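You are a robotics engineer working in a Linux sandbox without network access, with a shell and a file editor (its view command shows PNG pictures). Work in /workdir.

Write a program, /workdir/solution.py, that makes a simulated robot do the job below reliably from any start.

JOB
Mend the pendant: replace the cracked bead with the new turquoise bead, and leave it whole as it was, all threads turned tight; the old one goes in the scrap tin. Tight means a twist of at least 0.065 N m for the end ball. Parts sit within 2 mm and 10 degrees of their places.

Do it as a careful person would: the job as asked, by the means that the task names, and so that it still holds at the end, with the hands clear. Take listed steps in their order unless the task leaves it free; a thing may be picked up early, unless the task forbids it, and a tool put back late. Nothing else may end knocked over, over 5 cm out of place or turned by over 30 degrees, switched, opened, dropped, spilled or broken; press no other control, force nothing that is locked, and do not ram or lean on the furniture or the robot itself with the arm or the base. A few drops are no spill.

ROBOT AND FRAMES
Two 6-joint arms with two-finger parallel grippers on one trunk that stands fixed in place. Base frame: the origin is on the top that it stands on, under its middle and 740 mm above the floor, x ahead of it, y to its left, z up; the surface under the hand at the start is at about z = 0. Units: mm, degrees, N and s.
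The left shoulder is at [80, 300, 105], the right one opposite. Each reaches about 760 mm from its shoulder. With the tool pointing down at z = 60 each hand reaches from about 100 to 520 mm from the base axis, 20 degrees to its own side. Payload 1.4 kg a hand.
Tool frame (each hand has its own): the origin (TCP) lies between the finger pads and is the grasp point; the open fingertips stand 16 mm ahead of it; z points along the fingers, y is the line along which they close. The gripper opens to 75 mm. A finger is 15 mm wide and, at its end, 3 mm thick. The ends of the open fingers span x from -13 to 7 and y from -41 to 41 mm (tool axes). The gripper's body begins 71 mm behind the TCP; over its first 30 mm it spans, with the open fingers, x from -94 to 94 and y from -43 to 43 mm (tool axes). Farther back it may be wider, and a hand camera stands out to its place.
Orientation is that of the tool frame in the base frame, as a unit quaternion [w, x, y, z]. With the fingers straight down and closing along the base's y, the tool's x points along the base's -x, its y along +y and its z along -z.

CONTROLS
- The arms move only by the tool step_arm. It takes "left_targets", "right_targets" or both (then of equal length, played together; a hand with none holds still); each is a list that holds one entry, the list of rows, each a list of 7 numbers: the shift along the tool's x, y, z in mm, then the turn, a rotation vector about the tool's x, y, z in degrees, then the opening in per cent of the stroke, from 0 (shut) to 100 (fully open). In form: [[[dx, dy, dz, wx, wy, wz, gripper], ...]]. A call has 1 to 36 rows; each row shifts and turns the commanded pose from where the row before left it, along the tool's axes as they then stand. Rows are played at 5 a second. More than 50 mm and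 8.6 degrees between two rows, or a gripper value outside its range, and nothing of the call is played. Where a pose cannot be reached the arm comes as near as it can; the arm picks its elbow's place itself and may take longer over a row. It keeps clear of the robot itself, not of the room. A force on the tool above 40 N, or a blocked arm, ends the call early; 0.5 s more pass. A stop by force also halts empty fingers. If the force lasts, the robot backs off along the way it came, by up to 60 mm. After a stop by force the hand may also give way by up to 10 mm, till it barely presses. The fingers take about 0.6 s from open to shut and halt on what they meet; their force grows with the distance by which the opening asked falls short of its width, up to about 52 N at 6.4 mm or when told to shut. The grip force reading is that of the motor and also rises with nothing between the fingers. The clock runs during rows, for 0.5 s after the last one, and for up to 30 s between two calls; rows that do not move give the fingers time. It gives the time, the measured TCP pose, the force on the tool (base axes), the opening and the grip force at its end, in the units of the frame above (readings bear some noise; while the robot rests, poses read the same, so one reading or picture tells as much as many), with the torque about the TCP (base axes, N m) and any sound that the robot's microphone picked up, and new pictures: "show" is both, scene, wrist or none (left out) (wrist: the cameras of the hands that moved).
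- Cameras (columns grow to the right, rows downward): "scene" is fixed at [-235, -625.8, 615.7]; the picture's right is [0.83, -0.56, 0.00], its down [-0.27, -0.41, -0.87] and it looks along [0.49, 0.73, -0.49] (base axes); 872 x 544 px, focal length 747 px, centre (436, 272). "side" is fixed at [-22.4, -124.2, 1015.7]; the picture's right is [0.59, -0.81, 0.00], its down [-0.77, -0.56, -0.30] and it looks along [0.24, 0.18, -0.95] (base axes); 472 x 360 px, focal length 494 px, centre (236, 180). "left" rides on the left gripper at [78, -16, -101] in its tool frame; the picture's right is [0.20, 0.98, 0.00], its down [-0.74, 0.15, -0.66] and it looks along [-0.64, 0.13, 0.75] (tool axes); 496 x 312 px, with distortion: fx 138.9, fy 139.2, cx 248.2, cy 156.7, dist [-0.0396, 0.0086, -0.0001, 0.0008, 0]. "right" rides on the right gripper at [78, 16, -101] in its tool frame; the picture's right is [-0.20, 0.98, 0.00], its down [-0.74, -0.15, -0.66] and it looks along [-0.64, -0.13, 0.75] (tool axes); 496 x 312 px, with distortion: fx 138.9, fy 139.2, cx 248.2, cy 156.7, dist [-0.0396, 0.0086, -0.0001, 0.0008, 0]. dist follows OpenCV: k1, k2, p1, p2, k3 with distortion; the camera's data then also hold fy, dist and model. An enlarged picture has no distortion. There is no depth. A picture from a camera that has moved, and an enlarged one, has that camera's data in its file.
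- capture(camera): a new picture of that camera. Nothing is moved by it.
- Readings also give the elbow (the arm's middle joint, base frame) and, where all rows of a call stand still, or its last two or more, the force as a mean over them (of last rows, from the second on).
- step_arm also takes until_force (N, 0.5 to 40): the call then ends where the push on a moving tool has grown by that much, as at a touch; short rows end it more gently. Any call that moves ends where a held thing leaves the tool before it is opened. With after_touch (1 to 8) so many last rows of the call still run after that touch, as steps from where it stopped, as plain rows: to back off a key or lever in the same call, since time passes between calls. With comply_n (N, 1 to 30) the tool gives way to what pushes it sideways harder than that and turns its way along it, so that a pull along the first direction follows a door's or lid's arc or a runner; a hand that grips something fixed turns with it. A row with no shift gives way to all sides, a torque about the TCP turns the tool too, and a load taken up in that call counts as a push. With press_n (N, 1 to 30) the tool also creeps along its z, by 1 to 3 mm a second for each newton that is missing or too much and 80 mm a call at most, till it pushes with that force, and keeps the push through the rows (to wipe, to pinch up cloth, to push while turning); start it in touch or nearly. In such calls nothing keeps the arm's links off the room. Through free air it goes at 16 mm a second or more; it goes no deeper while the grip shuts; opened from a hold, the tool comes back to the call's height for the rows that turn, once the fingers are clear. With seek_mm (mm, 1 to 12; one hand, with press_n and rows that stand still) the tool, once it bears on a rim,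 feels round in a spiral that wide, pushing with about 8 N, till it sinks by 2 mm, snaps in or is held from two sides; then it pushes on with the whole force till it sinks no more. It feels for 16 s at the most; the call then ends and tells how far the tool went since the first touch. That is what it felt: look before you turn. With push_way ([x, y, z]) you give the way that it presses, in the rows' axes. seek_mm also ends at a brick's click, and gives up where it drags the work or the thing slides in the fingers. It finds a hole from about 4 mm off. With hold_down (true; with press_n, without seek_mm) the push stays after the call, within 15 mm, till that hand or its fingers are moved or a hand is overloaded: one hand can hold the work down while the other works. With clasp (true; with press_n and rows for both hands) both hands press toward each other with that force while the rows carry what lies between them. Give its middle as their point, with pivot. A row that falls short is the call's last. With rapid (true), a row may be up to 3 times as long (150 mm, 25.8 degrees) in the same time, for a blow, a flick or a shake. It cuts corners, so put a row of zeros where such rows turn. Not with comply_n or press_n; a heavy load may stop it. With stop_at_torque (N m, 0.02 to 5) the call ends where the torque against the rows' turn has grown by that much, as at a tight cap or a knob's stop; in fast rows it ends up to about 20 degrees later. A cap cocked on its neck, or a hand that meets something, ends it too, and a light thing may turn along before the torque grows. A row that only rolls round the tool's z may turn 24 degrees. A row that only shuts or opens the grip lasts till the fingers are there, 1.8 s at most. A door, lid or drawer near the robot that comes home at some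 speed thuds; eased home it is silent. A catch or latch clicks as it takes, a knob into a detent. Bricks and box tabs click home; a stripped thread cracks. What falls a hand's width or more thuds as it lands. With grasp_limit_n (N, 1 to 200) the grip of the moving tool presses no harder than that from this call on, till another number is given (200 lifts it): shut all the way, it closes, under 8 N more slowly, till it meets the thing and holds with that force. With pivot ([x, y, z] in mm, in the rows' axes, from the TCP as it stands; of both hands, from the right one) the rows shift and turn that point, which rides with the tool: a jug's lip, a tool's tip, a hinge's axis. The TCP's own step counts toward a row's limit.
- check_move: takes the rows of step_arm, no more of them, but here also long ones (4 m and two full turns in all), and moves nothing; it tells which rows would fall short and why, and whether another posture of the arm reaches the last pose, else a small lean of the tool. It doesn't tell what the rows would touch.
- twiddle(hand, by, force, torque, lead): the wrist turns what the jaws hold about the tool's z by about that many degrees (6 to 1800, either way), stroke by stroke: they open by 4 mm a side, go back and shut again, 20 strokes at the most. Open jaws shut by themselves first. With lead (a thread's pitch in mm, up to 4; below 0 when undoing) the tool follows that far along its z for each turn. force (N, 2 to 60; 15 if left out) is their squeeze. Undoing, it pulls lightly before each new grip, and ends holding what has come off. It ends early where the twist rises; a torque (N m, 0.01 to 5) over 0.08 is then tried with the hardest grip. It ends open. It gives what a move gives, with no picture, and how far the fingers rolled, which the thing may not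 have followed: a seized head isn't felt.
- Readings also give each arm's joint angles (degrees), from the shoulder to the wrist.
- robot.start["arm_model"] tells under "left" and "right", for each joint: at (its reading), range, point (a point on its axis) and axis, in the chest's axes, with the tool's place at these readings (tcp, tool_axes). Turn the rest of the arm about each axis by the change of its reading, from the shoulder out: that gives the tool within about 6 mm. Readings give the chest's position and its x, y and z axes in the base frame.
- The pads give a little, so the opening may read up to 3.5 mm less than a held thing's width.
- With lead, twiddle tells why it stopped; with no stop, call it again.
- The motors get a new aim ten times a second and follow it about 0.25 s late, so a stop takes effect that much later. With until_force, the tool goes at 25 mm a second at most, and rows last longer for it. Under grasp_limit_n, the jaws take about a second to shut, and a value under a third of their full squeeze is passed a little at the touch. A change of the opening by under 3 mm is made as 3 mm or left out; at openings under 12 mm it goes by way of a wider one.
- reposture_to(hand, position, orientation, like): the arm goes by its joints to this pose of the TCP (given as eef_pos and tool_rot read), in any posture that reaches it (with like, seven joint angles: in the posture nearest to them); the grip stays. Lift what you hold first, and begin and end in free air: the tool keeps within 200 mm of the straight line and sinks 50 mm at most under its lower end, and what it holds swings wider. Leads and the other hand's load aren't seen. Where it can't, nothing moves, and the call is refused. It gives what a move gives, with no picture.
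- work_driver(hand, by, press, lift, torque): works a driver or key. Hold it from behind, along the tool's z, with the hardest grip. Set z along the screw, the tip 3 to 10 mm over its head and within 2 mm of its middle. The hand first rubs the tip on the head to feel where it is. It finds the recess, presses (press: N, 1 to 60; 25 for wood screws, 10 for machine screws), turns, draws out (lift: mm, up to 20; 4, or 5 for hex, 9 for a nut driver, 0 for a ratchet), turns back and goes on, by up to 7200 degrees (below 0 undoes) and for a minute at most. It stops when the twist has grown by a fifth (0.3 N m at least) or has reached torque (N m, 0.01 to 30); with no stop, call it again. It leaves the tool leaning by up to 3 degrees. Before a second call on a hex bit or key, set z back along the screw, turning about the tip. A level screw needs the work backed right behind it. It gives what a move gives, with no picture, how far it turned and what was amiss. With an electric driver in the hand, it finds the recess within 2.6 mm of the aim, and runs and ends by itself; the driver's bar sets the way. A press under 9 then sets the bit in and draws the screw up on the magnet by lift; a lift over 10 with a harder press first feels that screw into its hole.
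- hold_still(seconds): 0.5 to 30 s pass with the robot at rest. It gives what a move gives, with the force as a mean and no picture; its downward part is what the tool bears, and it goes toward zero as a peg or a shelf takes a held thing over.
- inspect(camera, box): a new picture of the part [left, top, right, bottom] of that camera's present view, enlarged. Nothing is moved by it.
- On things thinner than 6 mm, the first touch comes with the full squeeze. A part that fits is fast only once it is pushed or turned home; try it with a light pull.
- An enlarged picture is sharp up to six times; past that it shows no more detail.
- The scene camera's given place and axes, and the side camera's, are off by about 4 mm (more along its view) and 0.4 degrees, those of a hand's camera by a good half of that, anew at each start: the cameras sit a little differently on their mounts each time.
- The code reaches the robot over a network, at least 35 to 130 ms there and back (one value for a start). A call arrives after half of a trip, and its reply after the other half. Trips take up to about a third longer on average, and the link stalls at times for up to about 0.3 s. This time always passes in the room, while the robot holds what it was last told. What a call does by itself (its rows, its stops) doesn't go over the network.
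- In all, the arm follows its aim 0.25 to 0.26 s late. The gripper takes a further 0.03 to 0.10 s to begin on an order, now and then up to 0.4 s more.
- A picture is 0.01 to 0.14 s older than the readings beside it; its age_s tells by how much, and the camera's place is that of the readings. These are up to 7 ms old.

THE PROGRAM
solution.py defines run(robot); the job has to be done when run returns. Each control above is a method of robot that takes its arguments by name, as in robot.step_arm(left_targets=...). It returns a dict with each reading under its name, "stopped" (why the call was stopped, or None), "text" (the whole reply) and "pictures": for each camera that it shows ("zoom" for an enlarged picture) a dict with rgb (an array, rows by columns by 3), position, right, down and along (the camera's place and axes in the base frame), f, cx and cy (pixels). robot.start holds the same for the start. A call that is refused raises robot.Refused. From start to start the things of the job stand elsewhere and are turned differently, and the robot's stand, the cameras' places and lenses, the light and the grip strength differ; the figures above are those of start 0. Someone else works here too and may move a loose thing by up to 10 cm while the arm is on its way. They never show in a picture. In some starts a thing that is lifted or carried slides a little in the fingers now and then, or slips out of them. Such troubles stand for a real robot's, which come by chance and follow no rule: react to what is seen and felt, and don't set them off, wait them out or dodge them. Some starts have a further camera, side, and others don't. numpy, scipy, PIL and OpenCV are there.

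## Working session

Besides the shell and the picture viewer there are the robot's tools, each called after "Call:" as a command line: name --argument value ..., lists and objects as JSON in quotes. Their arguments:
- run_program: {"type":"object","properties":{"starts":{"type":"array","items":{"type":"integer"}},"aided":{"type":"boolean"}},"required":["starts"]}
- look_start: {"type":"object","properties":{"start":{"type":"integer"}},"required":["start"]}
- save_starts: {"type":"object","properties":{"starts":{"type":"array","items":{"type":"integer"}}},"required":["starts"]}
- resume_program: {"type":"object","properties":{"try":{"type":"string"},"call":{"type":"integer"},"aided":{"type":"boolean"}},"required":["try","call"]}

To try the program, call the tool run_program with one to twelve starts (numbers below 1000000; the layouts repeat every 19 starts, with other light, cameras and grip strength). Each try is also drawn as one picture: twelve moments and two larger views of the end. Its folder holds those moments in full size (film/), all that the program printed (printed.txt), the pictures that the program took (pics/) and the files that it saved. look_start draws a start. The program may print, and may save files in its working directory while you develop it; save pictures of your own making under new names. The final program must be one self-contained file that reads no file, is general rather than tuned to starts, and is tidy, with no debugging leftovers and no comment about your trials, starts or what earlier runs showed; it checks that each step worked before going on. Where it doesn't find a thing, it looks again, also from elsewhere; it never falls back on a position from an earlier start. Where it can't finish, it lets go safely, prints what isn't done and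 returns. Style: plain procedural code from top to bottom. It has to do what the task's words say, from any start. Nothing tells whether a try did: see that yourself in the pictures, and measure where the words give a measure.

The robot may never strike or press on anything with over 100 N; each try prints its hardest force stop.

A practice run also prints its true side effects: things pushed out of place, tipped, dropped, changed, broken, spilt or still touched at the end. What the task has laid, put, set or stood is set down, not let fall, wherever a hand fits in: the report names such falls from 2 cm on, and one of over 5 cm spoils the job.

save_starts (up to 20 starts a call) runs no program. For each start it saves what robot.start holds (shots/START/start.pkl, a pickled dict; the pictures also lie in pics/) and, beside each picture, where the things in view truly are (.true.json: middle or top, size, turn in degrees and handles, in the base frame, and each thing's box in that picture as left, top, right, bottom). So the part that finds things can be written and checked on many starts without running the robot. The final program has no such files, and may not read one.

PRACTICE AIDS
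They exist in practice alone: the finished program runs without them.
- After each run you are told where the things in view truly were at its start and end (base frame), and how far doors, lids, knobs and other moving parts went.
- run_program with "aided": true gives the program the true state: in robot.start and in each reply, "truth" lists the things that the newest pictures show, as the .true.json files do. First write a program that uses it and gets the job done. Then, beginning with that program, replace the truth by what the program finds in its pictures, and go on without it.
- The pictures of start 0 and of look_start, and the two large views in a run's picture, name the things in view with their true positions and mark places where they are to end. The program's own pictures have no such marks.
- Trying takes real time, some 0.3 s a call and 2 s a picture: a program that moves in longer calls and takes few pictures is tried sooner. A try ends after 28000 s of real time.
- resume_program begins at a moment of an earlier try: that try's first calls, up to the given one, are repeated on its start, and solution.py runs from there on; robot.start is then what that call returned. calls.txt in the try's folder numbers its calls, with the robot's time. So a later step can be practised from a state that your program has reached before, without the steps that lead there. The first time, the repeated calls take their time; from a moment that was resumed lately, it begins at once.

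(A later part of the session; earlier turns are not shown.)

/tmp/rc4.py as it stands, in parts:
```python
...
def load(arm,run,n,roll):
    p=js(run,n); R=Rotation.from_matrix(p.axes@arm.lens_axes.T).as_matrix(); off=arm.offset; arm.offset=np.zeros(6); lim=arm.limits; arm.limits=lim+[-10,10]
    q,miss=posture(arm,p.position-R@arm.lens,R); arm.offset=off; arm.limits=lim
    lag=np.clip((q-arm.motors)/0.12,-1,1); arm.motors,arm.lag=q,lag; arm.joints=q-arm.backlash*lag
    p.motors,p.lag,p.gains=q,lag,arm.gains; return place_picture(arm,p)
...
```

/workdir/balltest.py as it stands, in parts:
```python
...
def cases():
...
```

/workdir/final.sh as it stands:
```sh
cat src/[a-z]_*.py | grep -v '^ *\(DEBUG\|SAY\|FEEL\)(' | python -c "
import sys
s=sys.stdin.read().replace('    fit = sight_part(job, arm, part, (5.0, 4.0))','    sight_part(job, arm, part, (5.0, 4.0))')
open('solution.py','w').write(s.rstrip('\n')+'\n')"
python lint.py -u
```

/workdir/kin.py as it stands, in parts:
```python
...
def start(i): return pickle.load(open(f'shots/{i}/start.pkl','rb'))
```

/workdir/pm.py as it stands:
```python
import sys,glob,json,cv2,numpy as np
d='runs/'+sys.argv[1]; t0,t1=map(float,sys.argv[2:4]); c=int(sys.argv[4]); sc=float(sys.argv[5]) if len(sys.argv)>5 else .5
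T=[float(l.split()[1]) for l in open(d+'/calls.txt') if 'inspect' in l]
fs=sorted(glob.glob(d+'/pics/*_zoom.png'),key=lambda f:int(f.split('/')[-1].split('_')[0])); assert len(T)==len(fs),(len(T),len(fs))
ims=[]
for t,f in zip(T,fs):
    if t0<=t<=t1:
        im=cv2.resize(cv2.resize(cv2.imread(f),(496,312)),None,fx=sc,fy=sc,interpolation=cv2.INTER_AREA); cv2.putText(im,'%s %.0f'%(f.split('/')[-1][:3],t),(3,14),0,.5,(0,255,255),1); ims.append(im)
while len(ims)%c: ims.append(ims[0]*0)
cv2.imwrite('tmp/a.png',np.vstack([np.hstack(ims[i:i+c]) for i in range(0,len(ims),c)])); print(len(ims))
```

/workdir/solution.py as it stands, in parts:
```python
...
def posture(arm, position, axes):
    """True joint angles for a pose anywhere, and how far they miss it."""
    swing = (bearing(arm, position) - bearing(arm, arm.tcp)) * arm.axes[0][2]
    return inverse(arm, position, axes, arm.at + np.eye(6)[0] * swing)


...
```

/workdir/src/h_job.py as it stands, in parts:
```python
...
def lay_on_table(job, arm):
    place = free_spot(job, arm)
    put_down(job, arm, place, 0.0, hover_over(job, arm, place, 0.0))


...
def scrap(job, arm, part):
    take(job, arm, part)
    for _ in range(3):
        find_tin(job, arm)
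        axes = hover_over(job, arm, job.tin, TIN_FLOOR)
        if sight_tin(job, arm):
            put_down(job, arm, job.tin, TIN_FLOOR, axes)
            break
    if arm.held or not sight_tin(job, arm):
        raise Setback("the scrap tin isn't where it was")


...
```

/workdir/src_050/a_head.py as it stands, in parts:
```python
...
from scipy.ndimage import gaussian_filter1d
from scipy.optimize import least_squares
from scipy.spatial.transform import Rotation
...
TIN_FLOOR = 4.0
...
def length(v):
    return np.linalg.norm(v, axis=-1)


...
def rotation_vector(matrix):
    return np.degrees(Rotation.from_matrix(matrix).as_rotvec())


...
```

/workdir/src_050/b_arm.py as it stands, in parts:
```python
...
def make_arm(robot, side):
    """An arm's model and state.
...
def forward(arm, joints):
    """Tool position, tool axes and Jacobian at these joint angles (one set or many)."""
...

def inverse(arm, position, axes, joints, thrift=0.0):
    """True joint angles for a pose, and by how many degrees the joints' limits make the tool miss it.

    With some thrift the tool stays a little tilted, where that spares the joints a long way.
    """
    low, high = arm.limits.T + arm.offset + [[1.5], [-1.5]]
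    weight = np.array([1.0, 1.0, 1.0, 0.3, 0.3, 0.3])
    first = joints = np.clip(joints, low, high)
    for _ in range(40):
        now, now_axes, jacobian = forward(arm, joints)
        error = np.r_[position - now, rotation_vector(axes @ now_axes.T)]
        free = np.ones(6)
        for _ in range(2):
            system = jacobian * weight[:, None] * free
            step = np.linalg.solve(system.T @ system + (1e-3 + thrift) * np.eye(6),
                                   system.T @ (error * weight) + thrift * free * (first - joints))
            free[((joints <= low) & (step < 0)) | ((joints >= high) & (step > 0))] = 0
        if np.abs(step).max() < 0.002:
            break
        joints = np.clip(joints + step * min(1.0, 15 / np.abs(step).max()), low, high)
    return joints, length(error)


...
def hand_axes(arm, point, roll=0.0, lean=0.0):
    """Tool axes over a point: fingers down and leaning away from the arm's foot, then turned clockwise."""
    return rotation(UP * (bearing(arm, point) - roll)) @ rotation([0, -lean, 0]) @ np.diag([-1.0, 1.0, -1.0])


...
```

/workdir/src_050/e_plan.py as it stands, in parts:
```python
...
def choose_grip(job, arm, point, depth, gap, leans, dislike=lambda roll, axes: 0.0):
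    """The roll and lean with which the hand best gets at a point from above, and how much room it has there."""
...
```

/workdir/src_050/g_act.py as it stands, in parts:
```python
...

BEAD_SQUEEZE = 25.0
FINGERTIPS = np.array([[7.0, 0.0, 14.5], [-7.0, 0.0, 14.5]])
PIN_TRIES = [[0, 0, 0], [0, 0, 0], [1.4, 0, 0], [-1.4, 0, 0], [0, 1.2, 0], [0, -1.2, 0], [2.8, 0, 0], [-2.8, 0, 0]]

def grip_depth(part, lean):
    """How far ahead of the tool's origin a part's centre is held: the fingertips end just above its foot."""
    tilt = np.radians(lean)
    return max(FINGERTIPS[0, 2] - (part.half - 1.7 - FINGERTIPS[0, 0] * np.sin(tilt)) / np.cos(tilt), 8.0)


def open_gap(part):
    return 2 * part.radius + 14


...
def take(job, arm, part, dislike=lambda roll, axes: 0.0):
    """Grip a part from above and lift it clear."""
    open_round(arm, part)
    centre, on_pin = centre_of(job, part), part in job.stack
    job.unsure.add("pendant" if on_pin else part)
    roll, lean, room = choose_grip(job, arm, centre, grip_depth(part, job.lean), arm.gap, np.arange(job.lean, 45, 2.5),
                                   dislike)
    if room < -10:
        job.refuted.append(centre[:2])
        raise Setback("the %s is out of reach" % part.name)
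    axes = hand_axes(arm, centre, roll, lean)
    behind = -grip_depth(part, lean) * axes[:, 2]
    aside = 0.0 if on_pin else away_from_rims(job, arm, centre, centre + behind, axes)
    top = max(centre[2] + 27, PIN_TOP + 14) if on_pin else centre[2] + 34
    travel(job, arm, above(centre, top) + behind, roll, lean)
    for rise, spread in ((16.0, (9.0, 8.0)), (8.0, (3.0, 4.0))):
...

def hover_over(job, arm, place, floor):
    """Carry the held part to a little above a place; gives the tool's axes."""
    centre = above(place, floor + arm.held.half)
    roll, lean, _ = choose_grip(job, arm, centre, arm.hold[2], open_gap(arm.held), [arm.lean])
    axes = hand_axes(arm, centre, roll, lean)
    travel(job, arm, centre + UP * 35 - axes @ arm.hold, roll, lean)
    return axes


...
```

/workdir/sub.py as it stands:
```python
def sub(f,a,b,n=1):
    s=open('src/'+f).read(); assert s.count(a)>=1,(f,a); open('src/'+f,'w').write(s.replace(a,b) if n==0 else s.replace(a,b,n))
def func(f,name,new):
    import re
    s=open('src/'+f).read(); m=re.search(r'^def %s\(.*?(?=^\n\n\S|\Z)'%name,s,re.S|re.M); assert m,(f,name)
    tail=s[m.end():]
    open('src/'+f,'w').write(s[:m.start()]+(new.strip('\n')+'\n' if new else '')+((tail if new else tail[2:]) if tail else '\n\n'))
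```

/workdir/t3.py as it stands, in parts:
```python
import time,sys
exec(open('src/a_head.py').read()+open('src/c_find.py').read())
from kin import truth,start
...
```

```bash
cd /workdir && PYTHONPATH=.:$PYTHONPATH python3 - <<'E'
from sub import sub, func
func('b_arm.py','inverse','''
def inverse(arm, position, axes, joints, thrift=0.0):
    """True joint angles for a pose, and by how many degrees the joints' limits make the tool miss it.

    With some thrift the tool stays a little tilted, where that spares the joints a long way.
    """
    low, high = arm.limits.T + arm.offset + [[1.5], [-1.5]]
    weight, damping = np.array([1.0, 1.0, 1.0, 0.3, 0.3, 0.3]), np.sqrt(1e-3 + thrift)
    first = joints = np.clip(joints, low, high)
    for _ in range(40):
        now, now_axes, jacobian = forward(arm, joints)
        error = np.r_[position - now, rotation_vector(axes @ now_axes.T)]
        step = lsq_linear(np.vstack([jacobian * weight[:, None], damping * np.eye(6)]),
                          np.r_[error * weight, thrift / damping * (first - joints)],
                          (low - joints, high - joints), method="bvls").x
        if np.abs(step).max() < 0.002:
            break
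        joints = joints + step * min(1.0, 15 / np.abs(step).max())
    return joints, length(error)
''')
sub('a_head.py','from scipy.optimize import least_squares','from scipy.optimize import least_squares, lsq_linear')
E
sh final.sh; cat > ikt2.py <<'E'
import pickle,time,numpy as np
from types import SimpleNamespace as NS
import solution as N, solution_050 as O
from solution import *
np.set_printoptions(precision=1,suppress=True,linewidth=160)
st=pickle.load(open('shots/11/start.pkl','rb'))
arm=N.make_arm(NS(start=st),'left')
rng=np.random.default_rng(0); cases=[]
for k in range(1500):
    r,a=rng.uniform(120,640),rng.uniform(-1.6,.3); p=np.array([60+r*np.cos(a),300+r*np.sin(a),rng.uniform(15,180)])
    cases.append((p,hand_axes(arm,p,rng.uniform(-105,105)*(k%2),rng.uniform(0,44)*(k%3>0)),rng.normal(0,2.5,6)))
R={}
for M in (O,N):
    t=time.time(); out=[]
    for p,A,o in cases:
        arm.offset=o; j,m=M.posture(arm,p,A); j2,m2=M.inverse(arm,p+[1,-1,.5],A,j,thrift=.1); out.append(np.r_[j,m,j2,length(forward(arm,j)[0]-p)])
    R[M]=np.array(out); print(M.__name__,time.time()-t)
o,n=R[O],R[N]; ok=o[:,6]<.5
print('reachable',ok.sum(),(n[:,6]<.5).sum(),'max diff',np.abs(o[ok]-n[ok]).max(0))
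print('new worse',(n[:,6]>o[:,6]+2).sum(),'old worse',(o[:,6]>n[:,6]+2).sum())
for k in np.nonzero(n[:,6]>o[:,6]+2)[0][:10]: print(length(cases[k][0][:2]-[60,300]),cases[k][0],o[k,[0,1,2,3,4,5,6,13]],n[k,[0,1,2,3,4,5,6,13]])
big=np.nonzero(n[:,6]>45)[0]; print(len(big))
for k in big[:14]: print(round(length(cases[k][0][:2]-[60,300])),cases[k][0],n[k,[0,1,2,3,4,5,6,13]])
E
python3 ikt2.py
```

```text
solution_050 4.182880640029907
solution 4.077750205993652
reachable 955 955 max diff [0. 0. 0. 0. 0. 0. 0. 0. 0. 0. 0. 0. 0. 0.]
new worse 0 old worse 106
11
625 [650.5  95.9 134.7] [ 19.8  49.4  44.   37.1  89.3 -13.9  46.6   1. ]
633 [ 424.8 -217.    80.5] [54.8 53.9 46.4 32.5 90.  -0.  47.2  1. ]
632 [683.9 199.4 129.6] [ 11.3  50.3  44.4  36.7  88.4 -39.1  46.9   1. ]
638 [697.9 322.7 126.2] [-2.  50.3 46.  31.2 90.   0.  46.5  1. ]
638 [574.8 -77.  176.2] [36.2 46.4 45.  31.  90.  -0.  57.6  1.3]
636 [ 223.2 -314.6  126.5] [75.1 51.5 42.7 34.7 90.  -0.  51.1  1.1]
637 [676.3 137.2 125.1] [12.7 52.3 41.6 36.6 90.1 32.6 49.6  1.1]
627 [645.6  77.4  91.8] [20.8 53.1 44.9 35.7 90.  -0.  46.4  1. ]
605 [639.9 473.7 137.7] [-16.7  46.1  47.4  39.5  90.   -0.   47.1   1. ]
635 [ 450.1 -201.   154.1] [52.1 48.4 44.1 33.3 90.  -0.  51.9  1.1]
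636 [687.  192.4 139.4] [ 9.7 49.5 44.8 32.7 90.  -0.  53.1  1.2]
```

```bash
cd /workdir && PYTHONPATH=.:$PYTHONPATH python3 - <<'E'
from sub import sub, func
sub('g_act.py','def hover_over(job, arm, place, floor):','def hover_over(job, arm, place, floor, leans):')
sub('g_act.py','''choose_grip(job, arm, centre, arm.hold[2], open_gap(arm.held), [arm.lean])''','''choose_grip(job, arm, centre, arm.hold[2], open_gap(arm.held), leans)''')
sub('h_job.py','hover_over(job, arm, place, 0.0))','hover_over(job, arm, place, 0.0, [arm.lean]))')
sub('h_job.py','hover_over(job, arm, job.tin, TIN_FLOOR)','hover_over(job, arm, job.tin, TIN_FLOOR, np.arange(job.lean, MOST_LEAN, 2.5))')
sub('g_act.py','''    roll, lean, room = choose_grip(job, arm, centre, grip_depth(part, job.lean), arm.gap, np.arange(job.lean, 45, 2.5),
                                   dislike)
''','''    roll, lean, room = choose_grip(job, arm, centre, grip_depth(part, job.lean), arm.gap,
                                   np.arange(job.lean, MOST_LEAN, 2.5), dislike)
''')
sub('g_act.py','BEAD_SQUEEZE = 25.0\n','BEAD_SQUEEZE = 25.0\nMOST_LEAN = 45.0    # beyond this the hand camera touches the table\n')
E
sh final.sh; python3 pm.py 050_start129 440 720 6 0.5
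```

```text
42
```

View /workdir/tmp/a.png

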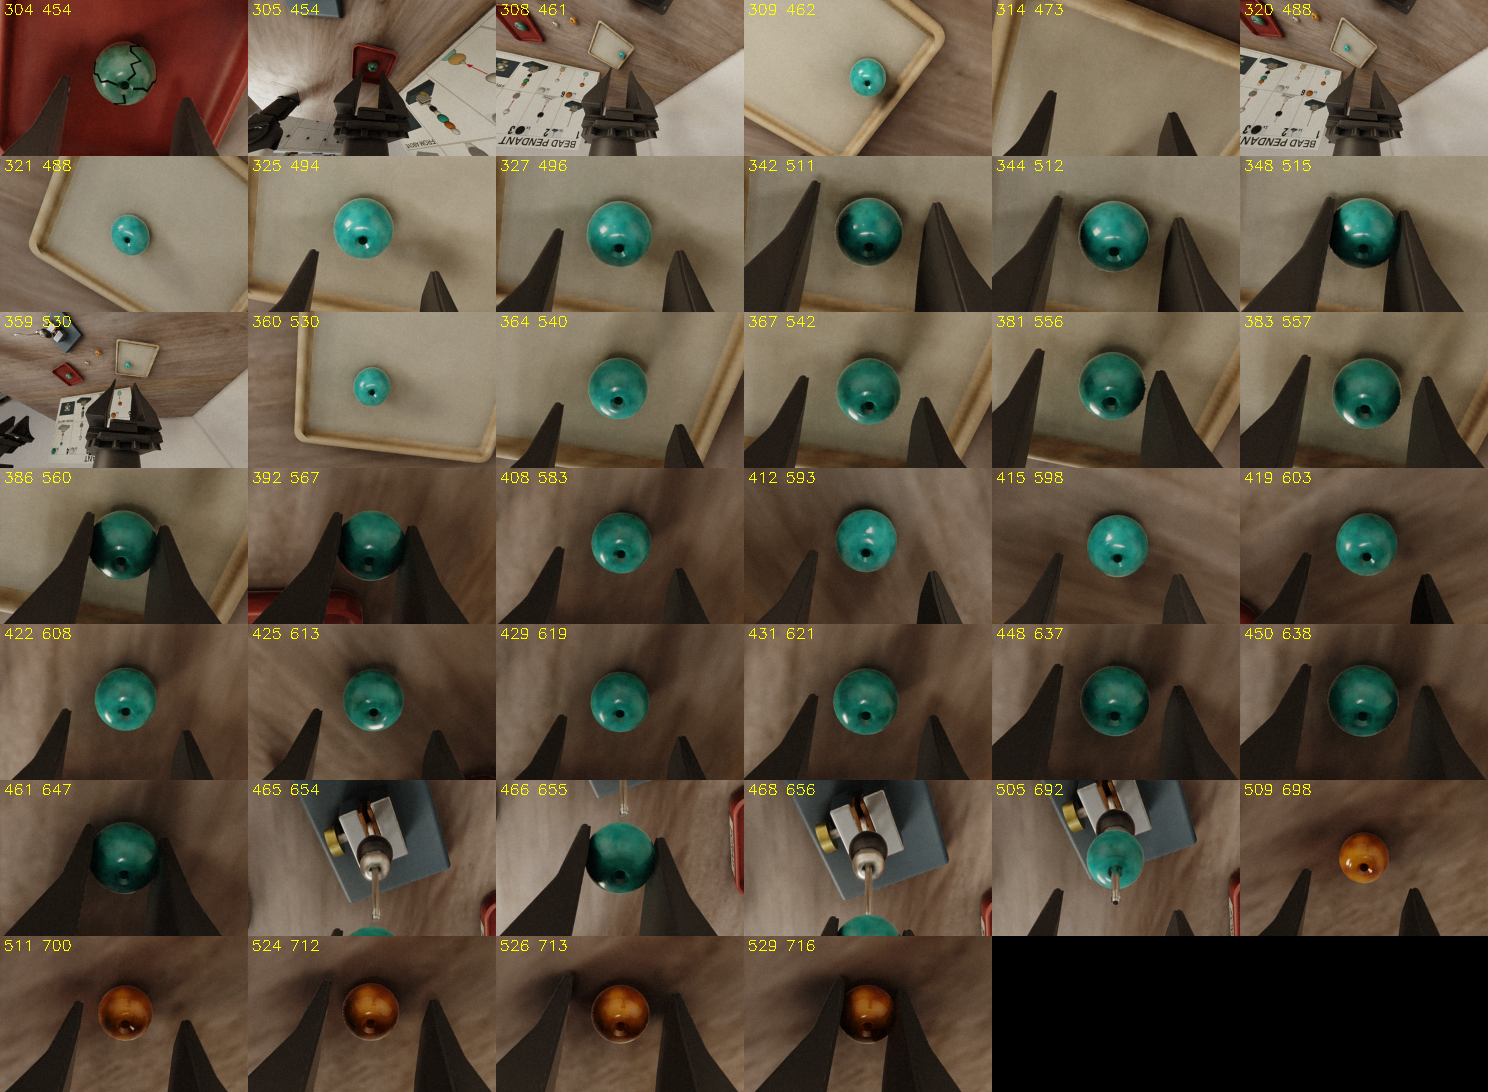

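```bash
cd /workdir && sh final.sh; awk 'length>120' solution.py; diff solution_050.py solution.py; cp solution.py solution_051.py; rm -rf src_051; cp -r src src_051
```

```text
16c16
< from scipy.optimize import least_squares
---
> from scipy.optimize import least_squares, lsq_linear
139c139
<     weight = np.array([1.0, 1.0, 1.0, 0.3, 0.3, 0.3])
---
>     weight, damping = np.array([1.0, 1.0, 1.0, 0.3, 0.3, 0.3]), np.sqrt(1e-3 + thrift)
144,149c144,146
<         free = np.ones(6)
<         for _ in range(2):
<             system = jacobian * weight[:, None] * free
<             step = np.linalg.solve(system.T @ system + (1e-3 + thrift) * np.eye(6),
<                                    system.T @ (error * weight) + thrift * free * (first - joints))
<             free[((joints <= low) & (step < 0)) | ((joints >= high) & (step > 0))] = 0
---
>         step = lsq_linear(np.vstack([jacobian * weight[:, None], damping * np.eye(6)]),
>                           np.r_[error * weight, thrift / damping * (first - joints)],
>                           (low - joints, high - joints), method="bvls").x
152c149
<         joints = np.clip(joints + step * min(1.0, 15 / np.abs(step).max()), low, high)
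---
>         joints = joints + step * min(1.0, 15 / np.abs(step).max())
1096a1094
> MOST_LEAN = 45.0    # beyond this the hand camera touches the table
1170,1171c1168,1169
<     roll, lean, room = choose_grip(job, arm, centre, grip_depth(part, job.lean), arm.gap, np.arange(job.lean, 45, 2.5),
<                                    dislike)
---
>     roll, lean, room = choose_grip(job, arm, centre, grip_depth(part, job.lean), arm.gap,
>                                    np.arange(job.lean, MOST_LEAN, 2.5), dislike)
1224c1222
< def hover_over(job, arm, place, floor):
---
> def hover_over(job, arm, place, floor, leans):
1227c1225
<     roll, lean, _ = choose_grip(job, arm, centre, arm.hold[2], open_gap(arm.held), [arm.lean])
---
>     roll, lean, _ = choose_grip(job, arm, centre, arm.hold[2], open_gap(arm.held), leans)
1394c1392
<     put_down(job, arm, place, 0.0, hover_over(job, arm, place, 0.0))
---
>     put_down(job, arm, place, 0.0, hover_over(job, arm, place, 0.0, [arm.lean]))
1440c1438
<         axes = hover_over(job, arm, job.tin, TIN_FLOOR)
---
>         axes = hover_over(job, arm, job.tin, TIN_FLOOR, np.arange(job.lean, MOST_LEAN, 2.5))
```

Call:
run_program --starts '[125,144,133,135,136,138,140,141,142,153,156,158]'

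```text
start 125: the program ran to its end; ended at 1083 s after 760 calls; force stops 0; side effects: none; picture: runs/051_start125/film.png
truly, at the start (base frame, mm): pendant clamp middle [214.0, 25.0, 63.0], turned -109.0 degrees; onyx bead middle [214.0, 25.0, 66.0], turned -109.0 degrees; spacer bead middle [214.0, 25.0, 79.0], turned -109.0 degrees; turquoise bead middle [245.0, 187.0, 16.0], turned -65.0 degrees; amber bead middle [214.0, 25.0, 112.0], turned -109.0 degrees; end ball middle [214.0, 25.0, 126.0], turned -109.0 degrees; cracked bead middle [214.0, 25.0, 94.0], turned -109.0 degrees; scrap tin top [307.0, -135.0, 4.0], turned -76.0 degrees; bead tray middle [275.0, 200.0, 7.0], turned -109.0 degrees; scrap tin middle [307.0, -135.0, 9.0], turned -76.0 degrees; leaflet middle [524.0, -67.0, 133.0], turned -81.0 degrees
truly, at the end (base frame, mm): pendant clamp middle [214.0, 26.0, 63.0], turned -110.0 degrees; onyx bead middle [214.0, 26.0, 65.0], turned -110.0 degrees; spacer bead middle [214.0, 26.0, 79.0], turned -111.0 degrees; turquoise bead middle [214.0, 25.0, 94.0], turned -111.0 degrees; amber bead middle [214.0, 25.0, 112.0], turned -23.0 degrees; end ball middle [214.0, 26.0, 126.0], turned -147.0 degrees; cracked bead middle [311.0, -141.0, 14.0], turned -115.0 degrees; scrap tin top [307.0, -135.0, 4.0], turned -76.0 degrees; bead tray middle [275.0, 200.0, 7.0], turned -109.0 degrees; scrap tin middle [307.0, -135.0, 9.0], turned -76.0 degrees; leaflet middle [524.0, -67.0, 133.0], turned -81.0 degrees
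The pendant is mended; the twist read at the end ball was 0.13 N m.

start 144: the program ran to its end; ended at 1248 s after 949 calls; force stops 0; side effects: none; picture: runs/051_start144/film.png
truly, at the start (base frame, mm): pendant clamp middle [214.0, 25.0, 63.0], turned -109.0 degrees; onyx bead middle [214.0, 25.0, 66.0], turned -109.0 degrees; spacer bead middle [214.0, 25.0, 79.0], turned -109.0 degrees; turquoise bead middle [245.0, 187.0, 16.0], turned -65.0 degrees; amber bead middle [214.0, 25.0, 112.0], turned -109.0 degrees; end ball middle [214.0, 25.0, 126.0], turned -109.0 degrees; cracked bead middle [214.0, 25.0, 94.0], turned -109.0 degrees; scrap tin top [307.0, -135.0, 4.0], turned -76.0 degrees; bead tray middle [275.0, 200.0, 7.0], turned -109.0 degrees; scrap tin middle [307.0, -135.0, 9.0], turned -76.0 degrees; leaflet middle [524.0, -67.0, 133.0], turned -81.0 degrees
truly, at the end (base frame, mm): pendant clamp middle [214.0, 25.0, 63.0], turned -109.0 degrees; onyx bead middle [214.0, 25.0, 65.0], turned -110.0 degrees; spacer bead middle [214.0, 25.0, 79.0], turned -111.0 degrees; turquoise bead middle [214.0, 25.0, 94.0], turned -95.0 degrees; amber bead middle [214.0, 25.0, 112.0], turned -101.0 degrees; end ball middle [214.0, 25.0, 126.0], turned -139.0 degrees; cracked bead middle [309.0, -136.0, 14.0], turned -106.0 degrees; scrap tin top [307.0, -135.0, 4.0], turned -76.0 degrees; bead tray middle [275.0, 200.0, 7.0], turned -109.0 degrees; scrap tin middle [307.0, -135.0, 9.0], turned -76.0 degrees; leaflet middle [524.0, -67.0, 133.0], turned -81.0 degrees
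Setback: stopped in row 7 (left hand): the held thing left the tool; the commanded pose is now the measured one
The pendant is mended; the twist read at the end ball was 0.15 N m.

start 133: the program ran to its end; ended at 1140 s after 866 calls; force stops 0; side effects: none; picture: runs/051_start133/film.png
truly, at the start (base frame, mm): pendant clamp middle [116.0, 39.0, 63.0], turned -113.0 degrees; onyx bead middle [116.0, 39.0, 66.0], turned -113.0 degrees; turquoise bead middle [262.0, 144.0, 16.0], turned 157.0 degrees; amber bead middle [116.0, 39.0, 112.0], turned -113.0 degrees; end ball middle [116.0, 39.0, 126.0], turned -113.0 degrees; cracked bead middle [116.0, 39.0, 94.0], turned -113.0 degrees; scrap tin top [285.0, -114.0, 4.0], turned -109.0 degrees; bead tray middle [255.0, 193.0, 7.0], turned -90.0 degrees; scrap tin middle [285.0, -114.0, 9.0], turned -109.0 degrees; leaflet middle [517.0, -8.0, 133.0], turned -95.0 degrees; plate tray middle [305.0, 195.0, -303.0], turned -90.0 degrees
truly, at the end (base frame, mm): pendant clamp middle [116.0, 39.0, 63.0], turned -113.0 degrees; onyx bead middle [116.0, 39.0, 65.0], turned -113.0 degrees; spacer bead middle [116.0, 39.0, 79.0], turned -113.0 degrees; turquoise bead middle [116.0, 39.0, 94.0], turned 166.0 degrees; amber bead middle [116.0, 39.0, 112.0], turned -114.0 degrees; end ball middle [116.0, 39.0, 126.0], turned -166.0 degrees; cracked bead middle [284.0, -111.0, 14.0], turned -55.0 degrees; bead tray middle [255.0, 194.0, 7.0], turned -90.0 degrees; scrap tin middle [285.0, -114.0, 9.0], turned -109.0 degrees; leaflet middle [517.0, -8.0, 133.0], turned -95.0 degrees
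Setback: the turquoise bead isn't where it was
The pendant is mended; the twist read at the end ball was 0.14 N m.

start 135: the program ran to its end; ended at 1010 s after 756 calls; force stops 0; side effects: none; picture: runs/051_start135/film.png
truly, at the start (base frame, mm): pendant clamp middle [144.0, 61.0, 63.0], turned -111.0 degrees; onyx bead middle [144.0, 61.0, 66.0], turned -111.0 degrees; spacer bead middle [144.0, 61.0, 79.0], turned -111.0 degrees; turquoise bead middle [242.0, 165.0, 16.0], turned -121.0 degrees; amber bead middle [144.0, 61.0, 112.0], turned -111.0 degrees; end ball middle [144.0, 61.0, 126.0], turned -111.0 degrees; cracked bead middle [144.0, 61.0, 94.0], turned -111.0 degrees; scrap tin top [283.0, -64.0, 4.0], turned -179.0 degrees; bead tray middle [270.0, 190.0, 7.0], turned -90.0 degrees; scrap tin middle [283.0, -64.0, 9.0], turned -179.0 degrees; leaflet middle [513.0, -74.0, 133.0], turned -106.0 degrees
truly, at the end (base frame, mm): pendant clamp middle [144.0, 61.0, 63.0], turned -111.0 degrees; onyx bead middle [144.0, 61.0, 65.0], turned -112.0 degrees; spacer bead middle [144.0, 61.0, 79.0], turned -112.0 degrees; turquoise bead middle [144.0, 61.0, 94.0], turned 164.0 degrees; amber bead middle [144.0, 61.0, 112.0], turned -108.0 degrees; end ball middle [144.0, 61.0, 126.0], turned -167.0 degrees; cracked bead middle [283.0, -57.0, 14.0], turned -127.0 degrees; scrap tin top [283.0, -63.0, 4.0], turned -179.0 degrees; bead tray middle [270.0, 190.0, 7.0], turned -90.0 degrees; scrap tin middle [283.0, -63.0, 9.0], turned -179.0 degrees
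The pendant is mended; the twist read at the end ball was 0.12 N m.

start 136: the program ran to its end; ended at 1222 s after 875 calls; force stops 0; side effects: none; picture: runs/051_start136/film.png
truly, at the start (base frame, mm): pendant clamp middle [173.0, -44.0, 63.0], turned -88.0 degrees; onyx bead middle [173.0, -44.0, 66.0], turned -88.0 degrees; spacer bead middle [173.0, -44.0, 79.0], turned -88.0 degrees; turquoise bead middle [188.0, 163.0, 16.0], turned -21.0 degrees; amber bead middle [173.0, -44.0, 112.0], turned -88.0 degrees; end ball middle [173.0, -44.0, 126.0], turned -88.0 degrees; cracked bead middle [173.0, -44.0, 94.0], turned -88.0 degrees; scrap tin top [200.0, -163.0, 4.0], turned -97.0 degrees; scrap tin middle [200.0, -163.0, 9.0], turned -97.0 degrees; bead tray middle [216.0, 143.0, 7.0], turned -94.0 degrees; leaflet middle [411.0, 15.0, 133.0], turned -89.0 degrees
truly, at the end (base frame, mm): pendant clamp middle [172.0, -44.0, 63.0], turned -89.0 degrees; onyx bead middle [172.0, -44.0, 65.0], turned -89.0 degrees; spacer bead middle [172.0, -44.0, 79.0], turned -90.0 degrees; turquoise bead middle [172.0, -44.0, 94.0], turned -80.0 degrees; amber bead middle [172.0, -44.0, 112.0], turned -98.0 degrees; end ball middle [172.0, -44.0, 126.0], turned -148.0 degrees; cracked bead middle [200.0, -167.0, 14.0], turned -152.0 degrees; scrap tin top [200.0, -163.0, 4.0], turned -97.0 degrees; scrap tin middle [200.0, -163.0, 9.0], turned -97.0 degrees; leaflet middle [411.0, 15.0, 133.0], turned -89.0 degrees; bead tray middle [217.0, 143.0, 7.0], turned -94.0 degrees
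Setback: the turquoise bead isn't where it was
The pendant is mended; the twist read at the end ball was 0.12 N m.

start 138: the program ran to its end; ended at 1063 s after 753 calls; force stops 0; side effects: none; picture: runs/051_start138/film.png
truly, at the start (base frame, mm): pendant clamp middle [151.0, 97.0, 63.0], turned -101.0 degrees; onyx bead middle [151.0, 97.0, 66.0], turned -101.0 degrees; spacer bead middle [151.0, 97.0, 79.0], turned -101.0 degrees; turquoise bead middle [211.0, 240.0, 16.0], turned -111.0 degrees; amber bead middle [151.0, 97.0, 112.0], turned -101.0 degrees; end ball middle [151.0, 97.0, 126.0], turned -101.0 degrees; cracked bead middle [151.0, 97.0, 94.0], turned -101.0 degrees; scrap tin top [174.0, -64.0, 4.0], turned -107.0 degrees; leaflet middle [404.0, 185.0, 133.0], turned -90.0 degrees; bead tray middle [206.0, 252.0, 7.0], turned -83.0 degrees; scrap tin middle [174.0, -64.0, 9.0], turned -107.0 degrees
truly, at the end (base frame, mm): pendant clamp middle [152.0, 98.0, 63.0], turned -100.0 degrees; onyx bead middle [152.0, 98.0, 65.0], turned -101.0 degrees; spacer bead middle [152.0, 98.0, 79.0], turned -102.0 degrees; turquoise bead middle [152.0, 98.0, 94.0], turned -103.0 degrees; amber bead middle [152.0, 98.0, 112.0], turned -119.0 degrees; end ball middle [152.0, 98.0, 126.0], turned -154.0 degrees; cracked bead middle [178.0, -67.0, 14.0], turned -137.0 degrees; scrap tin top [174.0, -64.0, 4.0], turned -107.0 degrees; bead tray middle [206.0, 252.0, 7.0], turned -83.0 degrees; leaflet middle [404.0, 185.0, 133.0], turned -90.0 degrees; scrap tin middle [174.0, -64.0, 9.0], turned -107.0 degrees
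The pendant is mended; the twist read at the end ball was 0.14 N m.

start 140: the program ran to its end; ended at 1126 s after 803 calls; force stops 0; side effects: none; picture: runs/051_start140/film.png
truly, at the start (base frame, mm): pendant clamp middle [251.0, 89.0, 63.0], turned -110.0 degrees; onyx bead middle [251.0, 89.0, 66.0], turned -110.0 degrees; spacer bead middle [251.0, 89.0, 79.0], turned -110.0 degrees; turquoise bead middle [252.0, 246.0, 16.0], turned -22.0 degrees; amber bead middle [251.0, 89.0, 112.0], turned -110.0 degrees; end ball middle [251.0, 89.0, 126.0], turned -110.0 degrees; cracked bead middle [251.0, 89.0, 94.0], turned -110.0 degrees; scrap tin top [241.0, -67.0, 4.0], turned -94.0 degrees; bead tray middle [254.0, 244.0, 7.0], turned -74.0 degrees; leaflet middle [492.0, 111.0, 133.0], turned -79.0 degrees; scrap tin middle [241.0, -67.0, 9.0], turned -94.0 degrees
truly, at the end (base frame, mm): pendant clamp middle [251.0, 89.0, 63.0], turned -110.0 degrees; onyx bead middle [251.0, 89.0, 65.0], turned -111.0 degrees; spacer bead middle [251.0, 89.0, 79.0], turned -112.0 degrees; turquoise bead middle [251.0, 89.0, 94.0], turned -89.0 degrees; amber bead middle [252.0, 89.0, 112.0], turned -101.0 degrees; end ball middle [251.0, 89.0, 126.0], turned -129.0 degrees; cracked bead middle [240.0, -64.0, 14.0], turned -156.0 degrees; scrap tin top [241.0, -67.0, 4.0], turned -94.0 degrees; bead tray middle [254.0, 244.0, 7.0], turned -74.0 degrees; scrap tin middle [241.0, -67.0, 9.0], turned -94.0 degrees; leaflet middle [492.0, 111.0, 133.0], turned -79.0 degrees
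The pendant is mended; the twist read at the end ball was 0.13 N m.

start 141: the program ran to its end; ended at 1140 s after 856 calls; force stops 0; side effects: none; picture: runs/051_start141/film.png
truly, at the start (base frame, mm): pendant clamp middle [172.0, -25.0, 63.0], turned -103.0 degrees; onyx bead middle [172.0, -25.0, 66.0], turned -103.0 degrees; spacer bead middle [172.0, -25.0, 79.0], turned -103.0 degrees; turquoise bead middle [172.0, 136.0, 16.0], turned -179.0 degrees; amber bead middle [172.0, -25.0, 112.0], turned -103.0 degrees; end ball middle [172.0, -25.0, 126.0], turned -103.0 degrees; cracked bead middle [172.0, -25.0, 94.0], turned -103.0 degrees; scrap tin top [207.0, -170.0, 4.0], turned -118.0 degrees; scrap tin middle [207.0, -170.0, 9.0], turned -118.0 degrees; bead tray middle [214.0, 131.0, 7.0], turned -94.0 degrees; leaflet middle [446.0, 9.0, 133.0], turned -99.0 degrees
truly, at the end (base frame, mm): pendant clamp middle [171.0, -25.0, 63.0], turned -104.0 degrees; onyx bead middle [171.0, -25.0, 65.0], turned -104.0 degrees; spacer bead middle [171.0, -25.0, 79.0], turned -105.0 degrees; turquoise bead middle [171.0, -25.0, 94.0], turned -109.0 degrees; amber bead middle [171.0, -25.0, 112.0], turned -118.0 degrees; end ball middle [171.0, -25.0, 126.0], turned -151.0 degrees; cracked bead middle [201.0, -175.0, 14.0], turned -118.0 degrees; scrap tin top [207.0, -170.0, 4.0], turned -118.0 degrees; scrap tin middle [207.0, -170.0, 9.0], turned -118.0 degrees; bead tray middle [214.0, 131.0, 7.0], turned -94.0 degrees; leaflet middle [446.0, 9.0, 133.0], turned -99.0 degrees
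The pendant is mended; the twist read at the end ball was 0.12 N m.

start 142: the program ran to its end; ended at 1126 s after 847 calls; force stops 0; side effects: none; picture: runs/051_start142/film.png
truly, at the start (base frame, mm): pendant clamp middle [109.0, 38.0, 63.0], turned -76.0 degrees; onyx bead middle [109.0, 38.0, 66.0], turned -76.0 degrees; spacer bead middle [109.0, 38.0, 79.0], turned -76.0 degrees; turquoise bead middle [216.0, 139.0, 16.0], turned 29.0 degrees; amber bead middle [109.0, 38.0, 112.0], turned -76.0 degrees; end ball middle [109.0, 38.0, 126.0], turned -76.0 degrees; cracked bead middle [109.0, 38.0, 94.0], turned -76.0 degrees; scrap tin top [212.0, -123.0, 4.0], turned -98.0 degrees; scrap tin middle [212.0, -123.0, 9.0], turned -98.0 degrees; bead tray middle [189.0, 189.0, 7.0], turned -91.0 degrees; leaflet middle [471.0, -80.0, 133.0], turned -89.0 degrees
truly, at the end (base frame, mm): pendant clamp middle [109.0, 39.0, 63.0], turned -76.0 degrees; onyx bead middle [109.0, 39.0, 65.0], turned -77.0 degrees; spacer bead middle [109.0, 39.0, 79.0], turned -78.0 degrees; turquoise bead middle [109.0, 39.0, 94.0], turned -15.0 degrees; amber bead middle [109.0, 39.0, 112.0], turned -79.0 degrees; end ball middle [109.0, 39.0, 126.0], turned -106.0 degrees; cracked bead middle [211.0, -120.0, 14.0], turned -9.0 degrees; scrap tin top [212.0, -123.0, 4.0], turned -98.0 degrees; bead tray middle [189.0, 189.0, 7.0], turned -91.0 degrees; scrap tin middle [212.0, -123.0, 9.0], turned -98.0 degrees; leaflet middle [471.0, -80.0, 133.0], turned -89.0 degrees
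Setback: the turquoise bead isn't where it was
The pendant is mended; the twist read at the end ball was 0.12 N m.

start 153: the program ran to its end; ended at 1136 s after 849 calls; force stops 0; side effects: none; picture: runs/051_start153/film.png
truly, at the start (base frame, mm): pendant clamp middle [261.0, 102.0, 63.0], turned -82.0 degrees; onyx bead middle [261.0, 102.0, 66.0], turned -82.0 degrees; spacer bead middle [261.0, 102.0, 79.0], turned -82.0 degrees; turquoise bead middle [216.0, 189.0, 16.0], turned 40.0 degrees; amber bead middle [261.0, 102.0, 112.0], turned -82.0 degrees; end ball middle [261.0, 102.0, 126.0], turned -82.0 degrees; cracked bead middle [261.0, 102.0, 94.0], turned -82.0 degrees; scrap tin top [207.0, -84.0, 4.0], turned -97.0 degrees; bead tray middle [220.0, 240.0, 7.0], turned -90.0 degrees; leaflet middle [425.0, 145.0, 133.0], turned -93.0 degrees; scrap tin middle [207.0, -84.0, 9.0], turned -97.0 degrees
truly, at the end (base frame, mm): pendant clamp middle [260.0, 103.0, 63.0], turned -82.0 degrees; onyx bead middle [260.0, 103.0, 65.0], turned -83.0 degrees; spacer bead middle [260.0, 103.0, 79.0], turned -83.0 degrees; turquoise bead middle [260.0, 103.0, 94.0], turned 36.0 degrees; amber bead middle [260.0, 103.0, 112.0], turned -80.0 degrees; end ball middle [260.0, 103.0, 126.0], turned 91.0 degrees; cracked bead middle [209.0, -85.0, 14.0], turned -127.0 degrees; scrap tin top [207.0, -84.0, 4.0], turned -97.0 degrees; bead tray middle [220.0, 240.0, 7.0], turned -90.0 degrees; leaflet middle [425.0, 145.0, 133.0], turned -93.0 degrees; scrap tin middle [207.0, -84.0, 9.0], turned -97.0 degrees
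Setback: the end ball isn't where it was
The pendant is mended; the twist read at the end ball was 0.12 N m.

start 156: the program ran to its end; ended at 1152 s after 859 calls; force stops 0; side effects: none; picture: runs/051_start156/film.png
truly, at the start (base frame, mm): pendant clamp middle [435.0, 160.0, 63.0], turned 141.0 degrees; onyx bead middle [435.0, 160.0, 66.0], turned 141.0 degrees; spacer bead middle [435.0, 160.0, 79.0], turned 141.0 degrees; turquoise bead middle [582.0, 50.0, 16.0], turned -84.0 degrees; amber bead middle [435.0, 160.0, 112.0], turned 141.0 degrees; end ball middle [435.0, 160.0, 126.0], turned 141.0 degrees; cracked bead middle [435.0, 160.0, 94.0], turned 141.0 degrees; scrap tin top [292.0, 59.0, 4.0], turned 152.0 degrees; leaflet middle [345.0, -162.0, 133.0], turned -177.0 degrees; scrap tin middle [292.0, 59.0, 9.0], turned 152.0 degrees; bead tray middle [587.0, 48.0, 7.0], turned -171.0 degrees
truly, at the end (base frame, mm): pendant clamp middle [434.0, 159.0, 63.0], turned 141.0 degrees; onyx bead middle [434.0, 160.0, 65.0], turned 140.0 degrees; spacer bead middle [434.0, 160.0, 79.0], turned 139.0 degrees; turquoise bead middle [434.0, 159.0, 94.0], turned -89.0 degrees; amber bead middle [435.0, 160.0, 112.0], turned 137.0 degrees; end ball middle [434.0, 159.0, 126.0], turned 94.0 degrees; cracked bead middle [291.0, 56.0, 14.0], turned 131.0 degrees; scrap tin top [288.0, 53.0, 4.0], turned 152.0 degrees; leaflet middle [345.0, -162.0, 133.0], turned -177.0 degrees; scrap tin middle [288.0, 53.0, 9.0], turned 152.0 degrees; bead tray middle [588.0, 48.0, 7.0], turned -171.0 degrees
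Setback: the end ball isn't where it was
The pendant is mended; the twist read at the end ball was 0.12 N m.

start 158: the program ran to its end; ended at 1105 s after 851 calls; force stops 0; side effects: none; picture: runs/051_start158/film.png
truly, at the start (base frame, mm): pendant clamp middle [129.0, -28.0, 63.0], turned -63.0 degrees; onyx bead middle [129.0, -28.0, 66.0], turned -63.0 degrees; spacer bead middle [129.0, -28.0, 79.0], turned -63.0 degrees; turquoise bead middle [319.0, 138.0, 10.0], turned -6.0 degrees; amber bead middle [129.0, -28.0, 112.0], turned -63.0 degrees; end ball middle [129.0, -28.0, 126.0], turned -63.0 degrees; cracked bead middle [129.0, -28.0, 94.0], turned -63.0 degrees; scrap tin top [223.0, -186.0, 4.0], turned -60.0 degrees; scrap tin middle [223.0, -186.0, 9.0], turned -60.0 degrees; bead tray middle [226.0, 129.0, 7.0], turned -99.0 degrees; leaflet middle [460.0, -73.0, 133.0], turned -91.0 degrees
truly, at the end (base frame, mm): pendant clamp middle [129.0, -28.0, 63.0], turned -64.0 degrees; onyx bead middle [129.0, -28.0, 65.0], turned -65.0 degrees; spacer bead middle [129.0, -28.0, 79.0], turned -66.0 degrees; turquoise bead middle [129.0, -28.0, 94.0], turned 83.0 degrees; amber bead middle [129.0, -28.0, 112.0], turned -61.0 degrees; end ball middle [129.0, -28.0, 126.0], turned -96.0 degrees; cracked bead middle [221.0, -189.0, 14.0], turned -107.0 degrees; scrap tin top [223.0, -187.0, 4.0], turned -61.0 degrees; scrap tin middle [223.0, -187.0, 9.0], turned -61.0 degrees; bead tray middle [226.0, 129.0, 7.0], turned -99.0 degrees; leaflet middle [460.0, -73.0, 133.0], turned -91.0 degrees
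The pendant is mended; the twist read at the end ball was 0.12 N m.
```

```bash
cd /workdir; python3 pm.py 051_start144 440 900 8 0.38; cp tmp/a.png tmp/b.png; python3 pm.py 051_start156 640 800 6 0.5
```

```text
64
18
```

View /workdir/tmp/b.png

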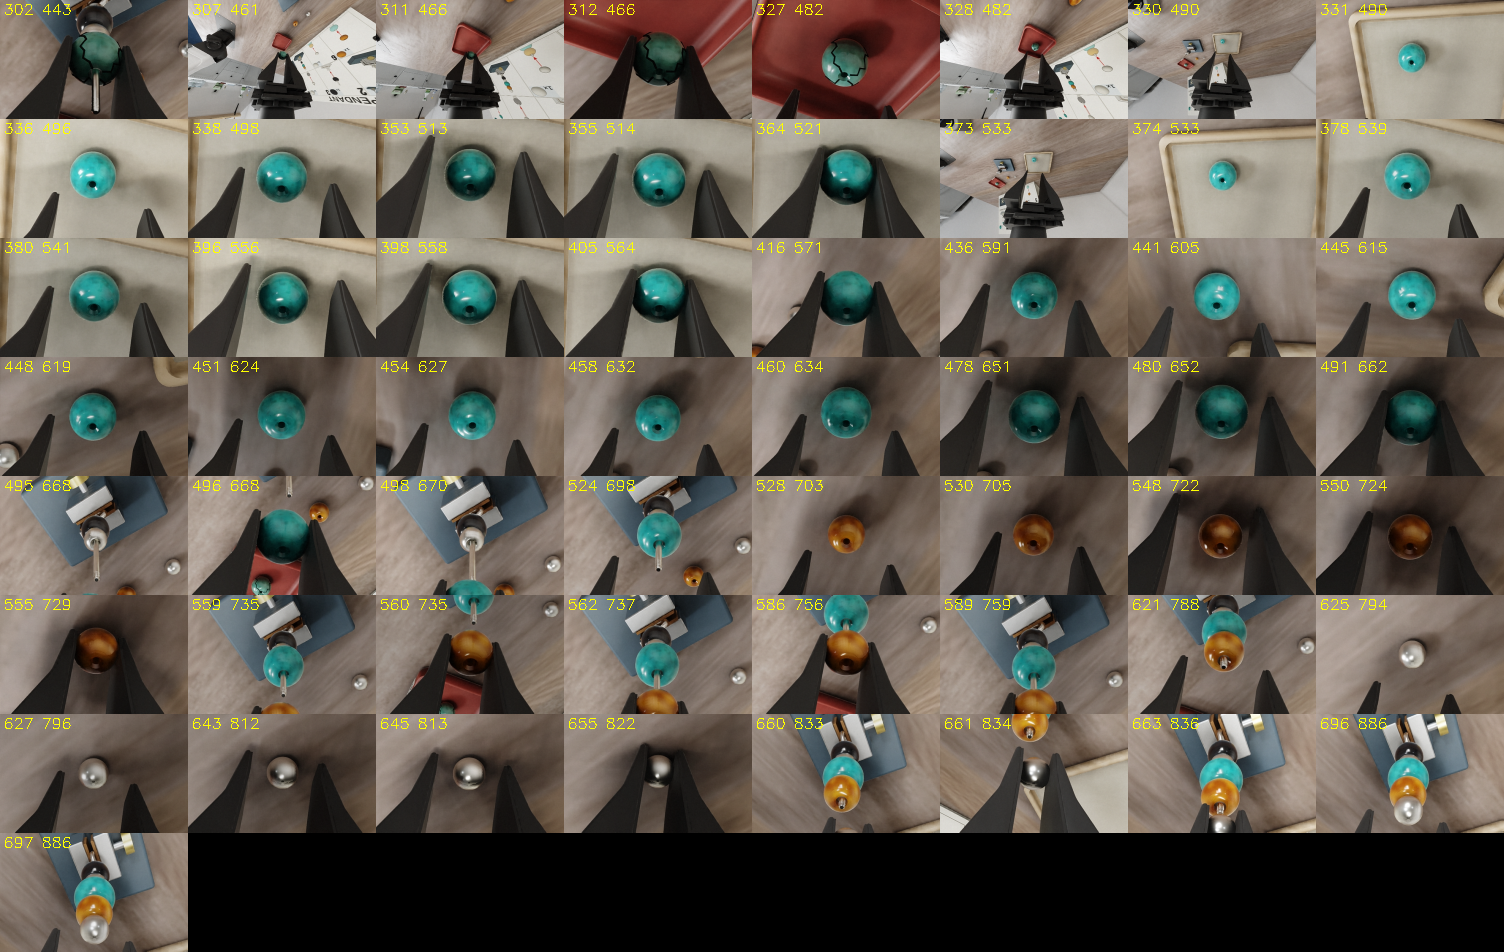

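View /workdir/tmp/a.png

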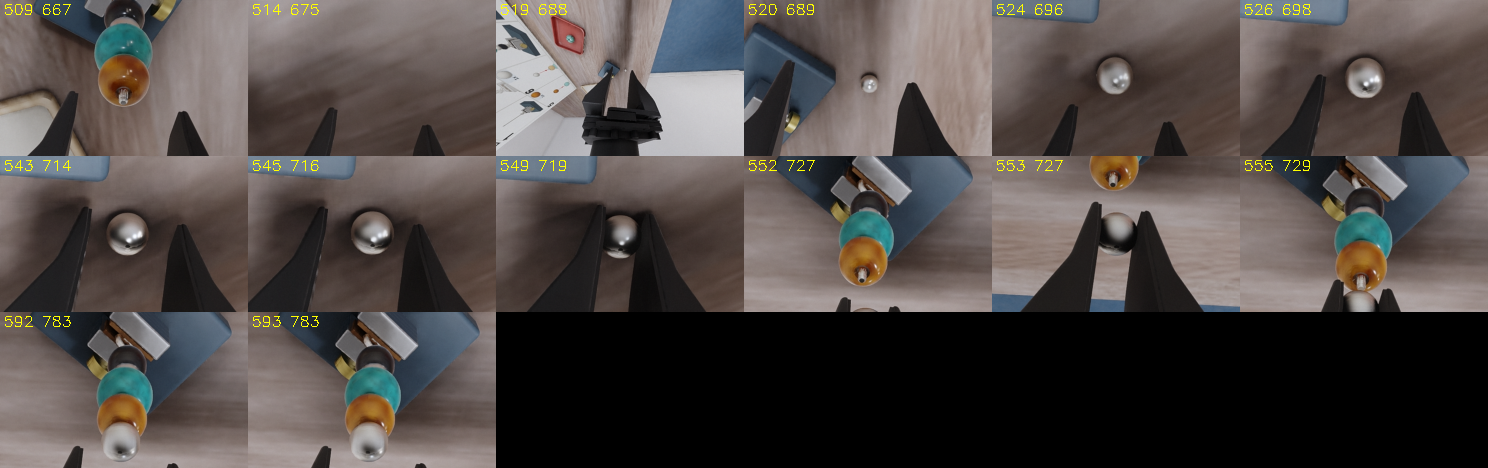

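```bash
cd /workdir && cmp solution.py solution_051.py && echo same_as_tested && wc -l solution.py && python3 -c "import ast;ast.parse(open('solution.py').read());print('parses')" && grep -nE "open\(|np\.load|pickle|imread|imwrite|truth|\.save\(" solution.py; echo "--- imports"; grep -nE "^(import|from) " solution.py; echo "--- prints"; grep -n "print(" solution.py; echo "--- trial words"; grep -niE "\b(trial|earlier run|start [0-9]+|debug|todo)\b" solution.py; ls -d */ | tail -30
```

```text
same_as_tested
1540 solution.py
parses
--- imports
9:import re
10:from collections import namedtuple
11:from types import SimpleNamespace
13:import cv2
14:import numpy as np
15:from scipy.ndimage import gaussian_filter1d
16:from scipy.optimize import least_squares, lsq_linear
17:from scipy.spatial.transform import Rotation
--- prints
1500:            print("Setback:", setback)
1519:            print("Setback:", setback)
1538:        print("Not done:", step.__name__.replace("_", " "), "the", part.name)
1540:        print("The pendant is mended; the twist read at the end ball was %.2f N m." % job.twist)
--- trial words
pics/
runs/
shots/
src/
src_024/
src_027/
src_033/
src_035/
src_037/
src_039/
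src_041/
src_045/
src_050/
src_051/
start0/
tmp/
```

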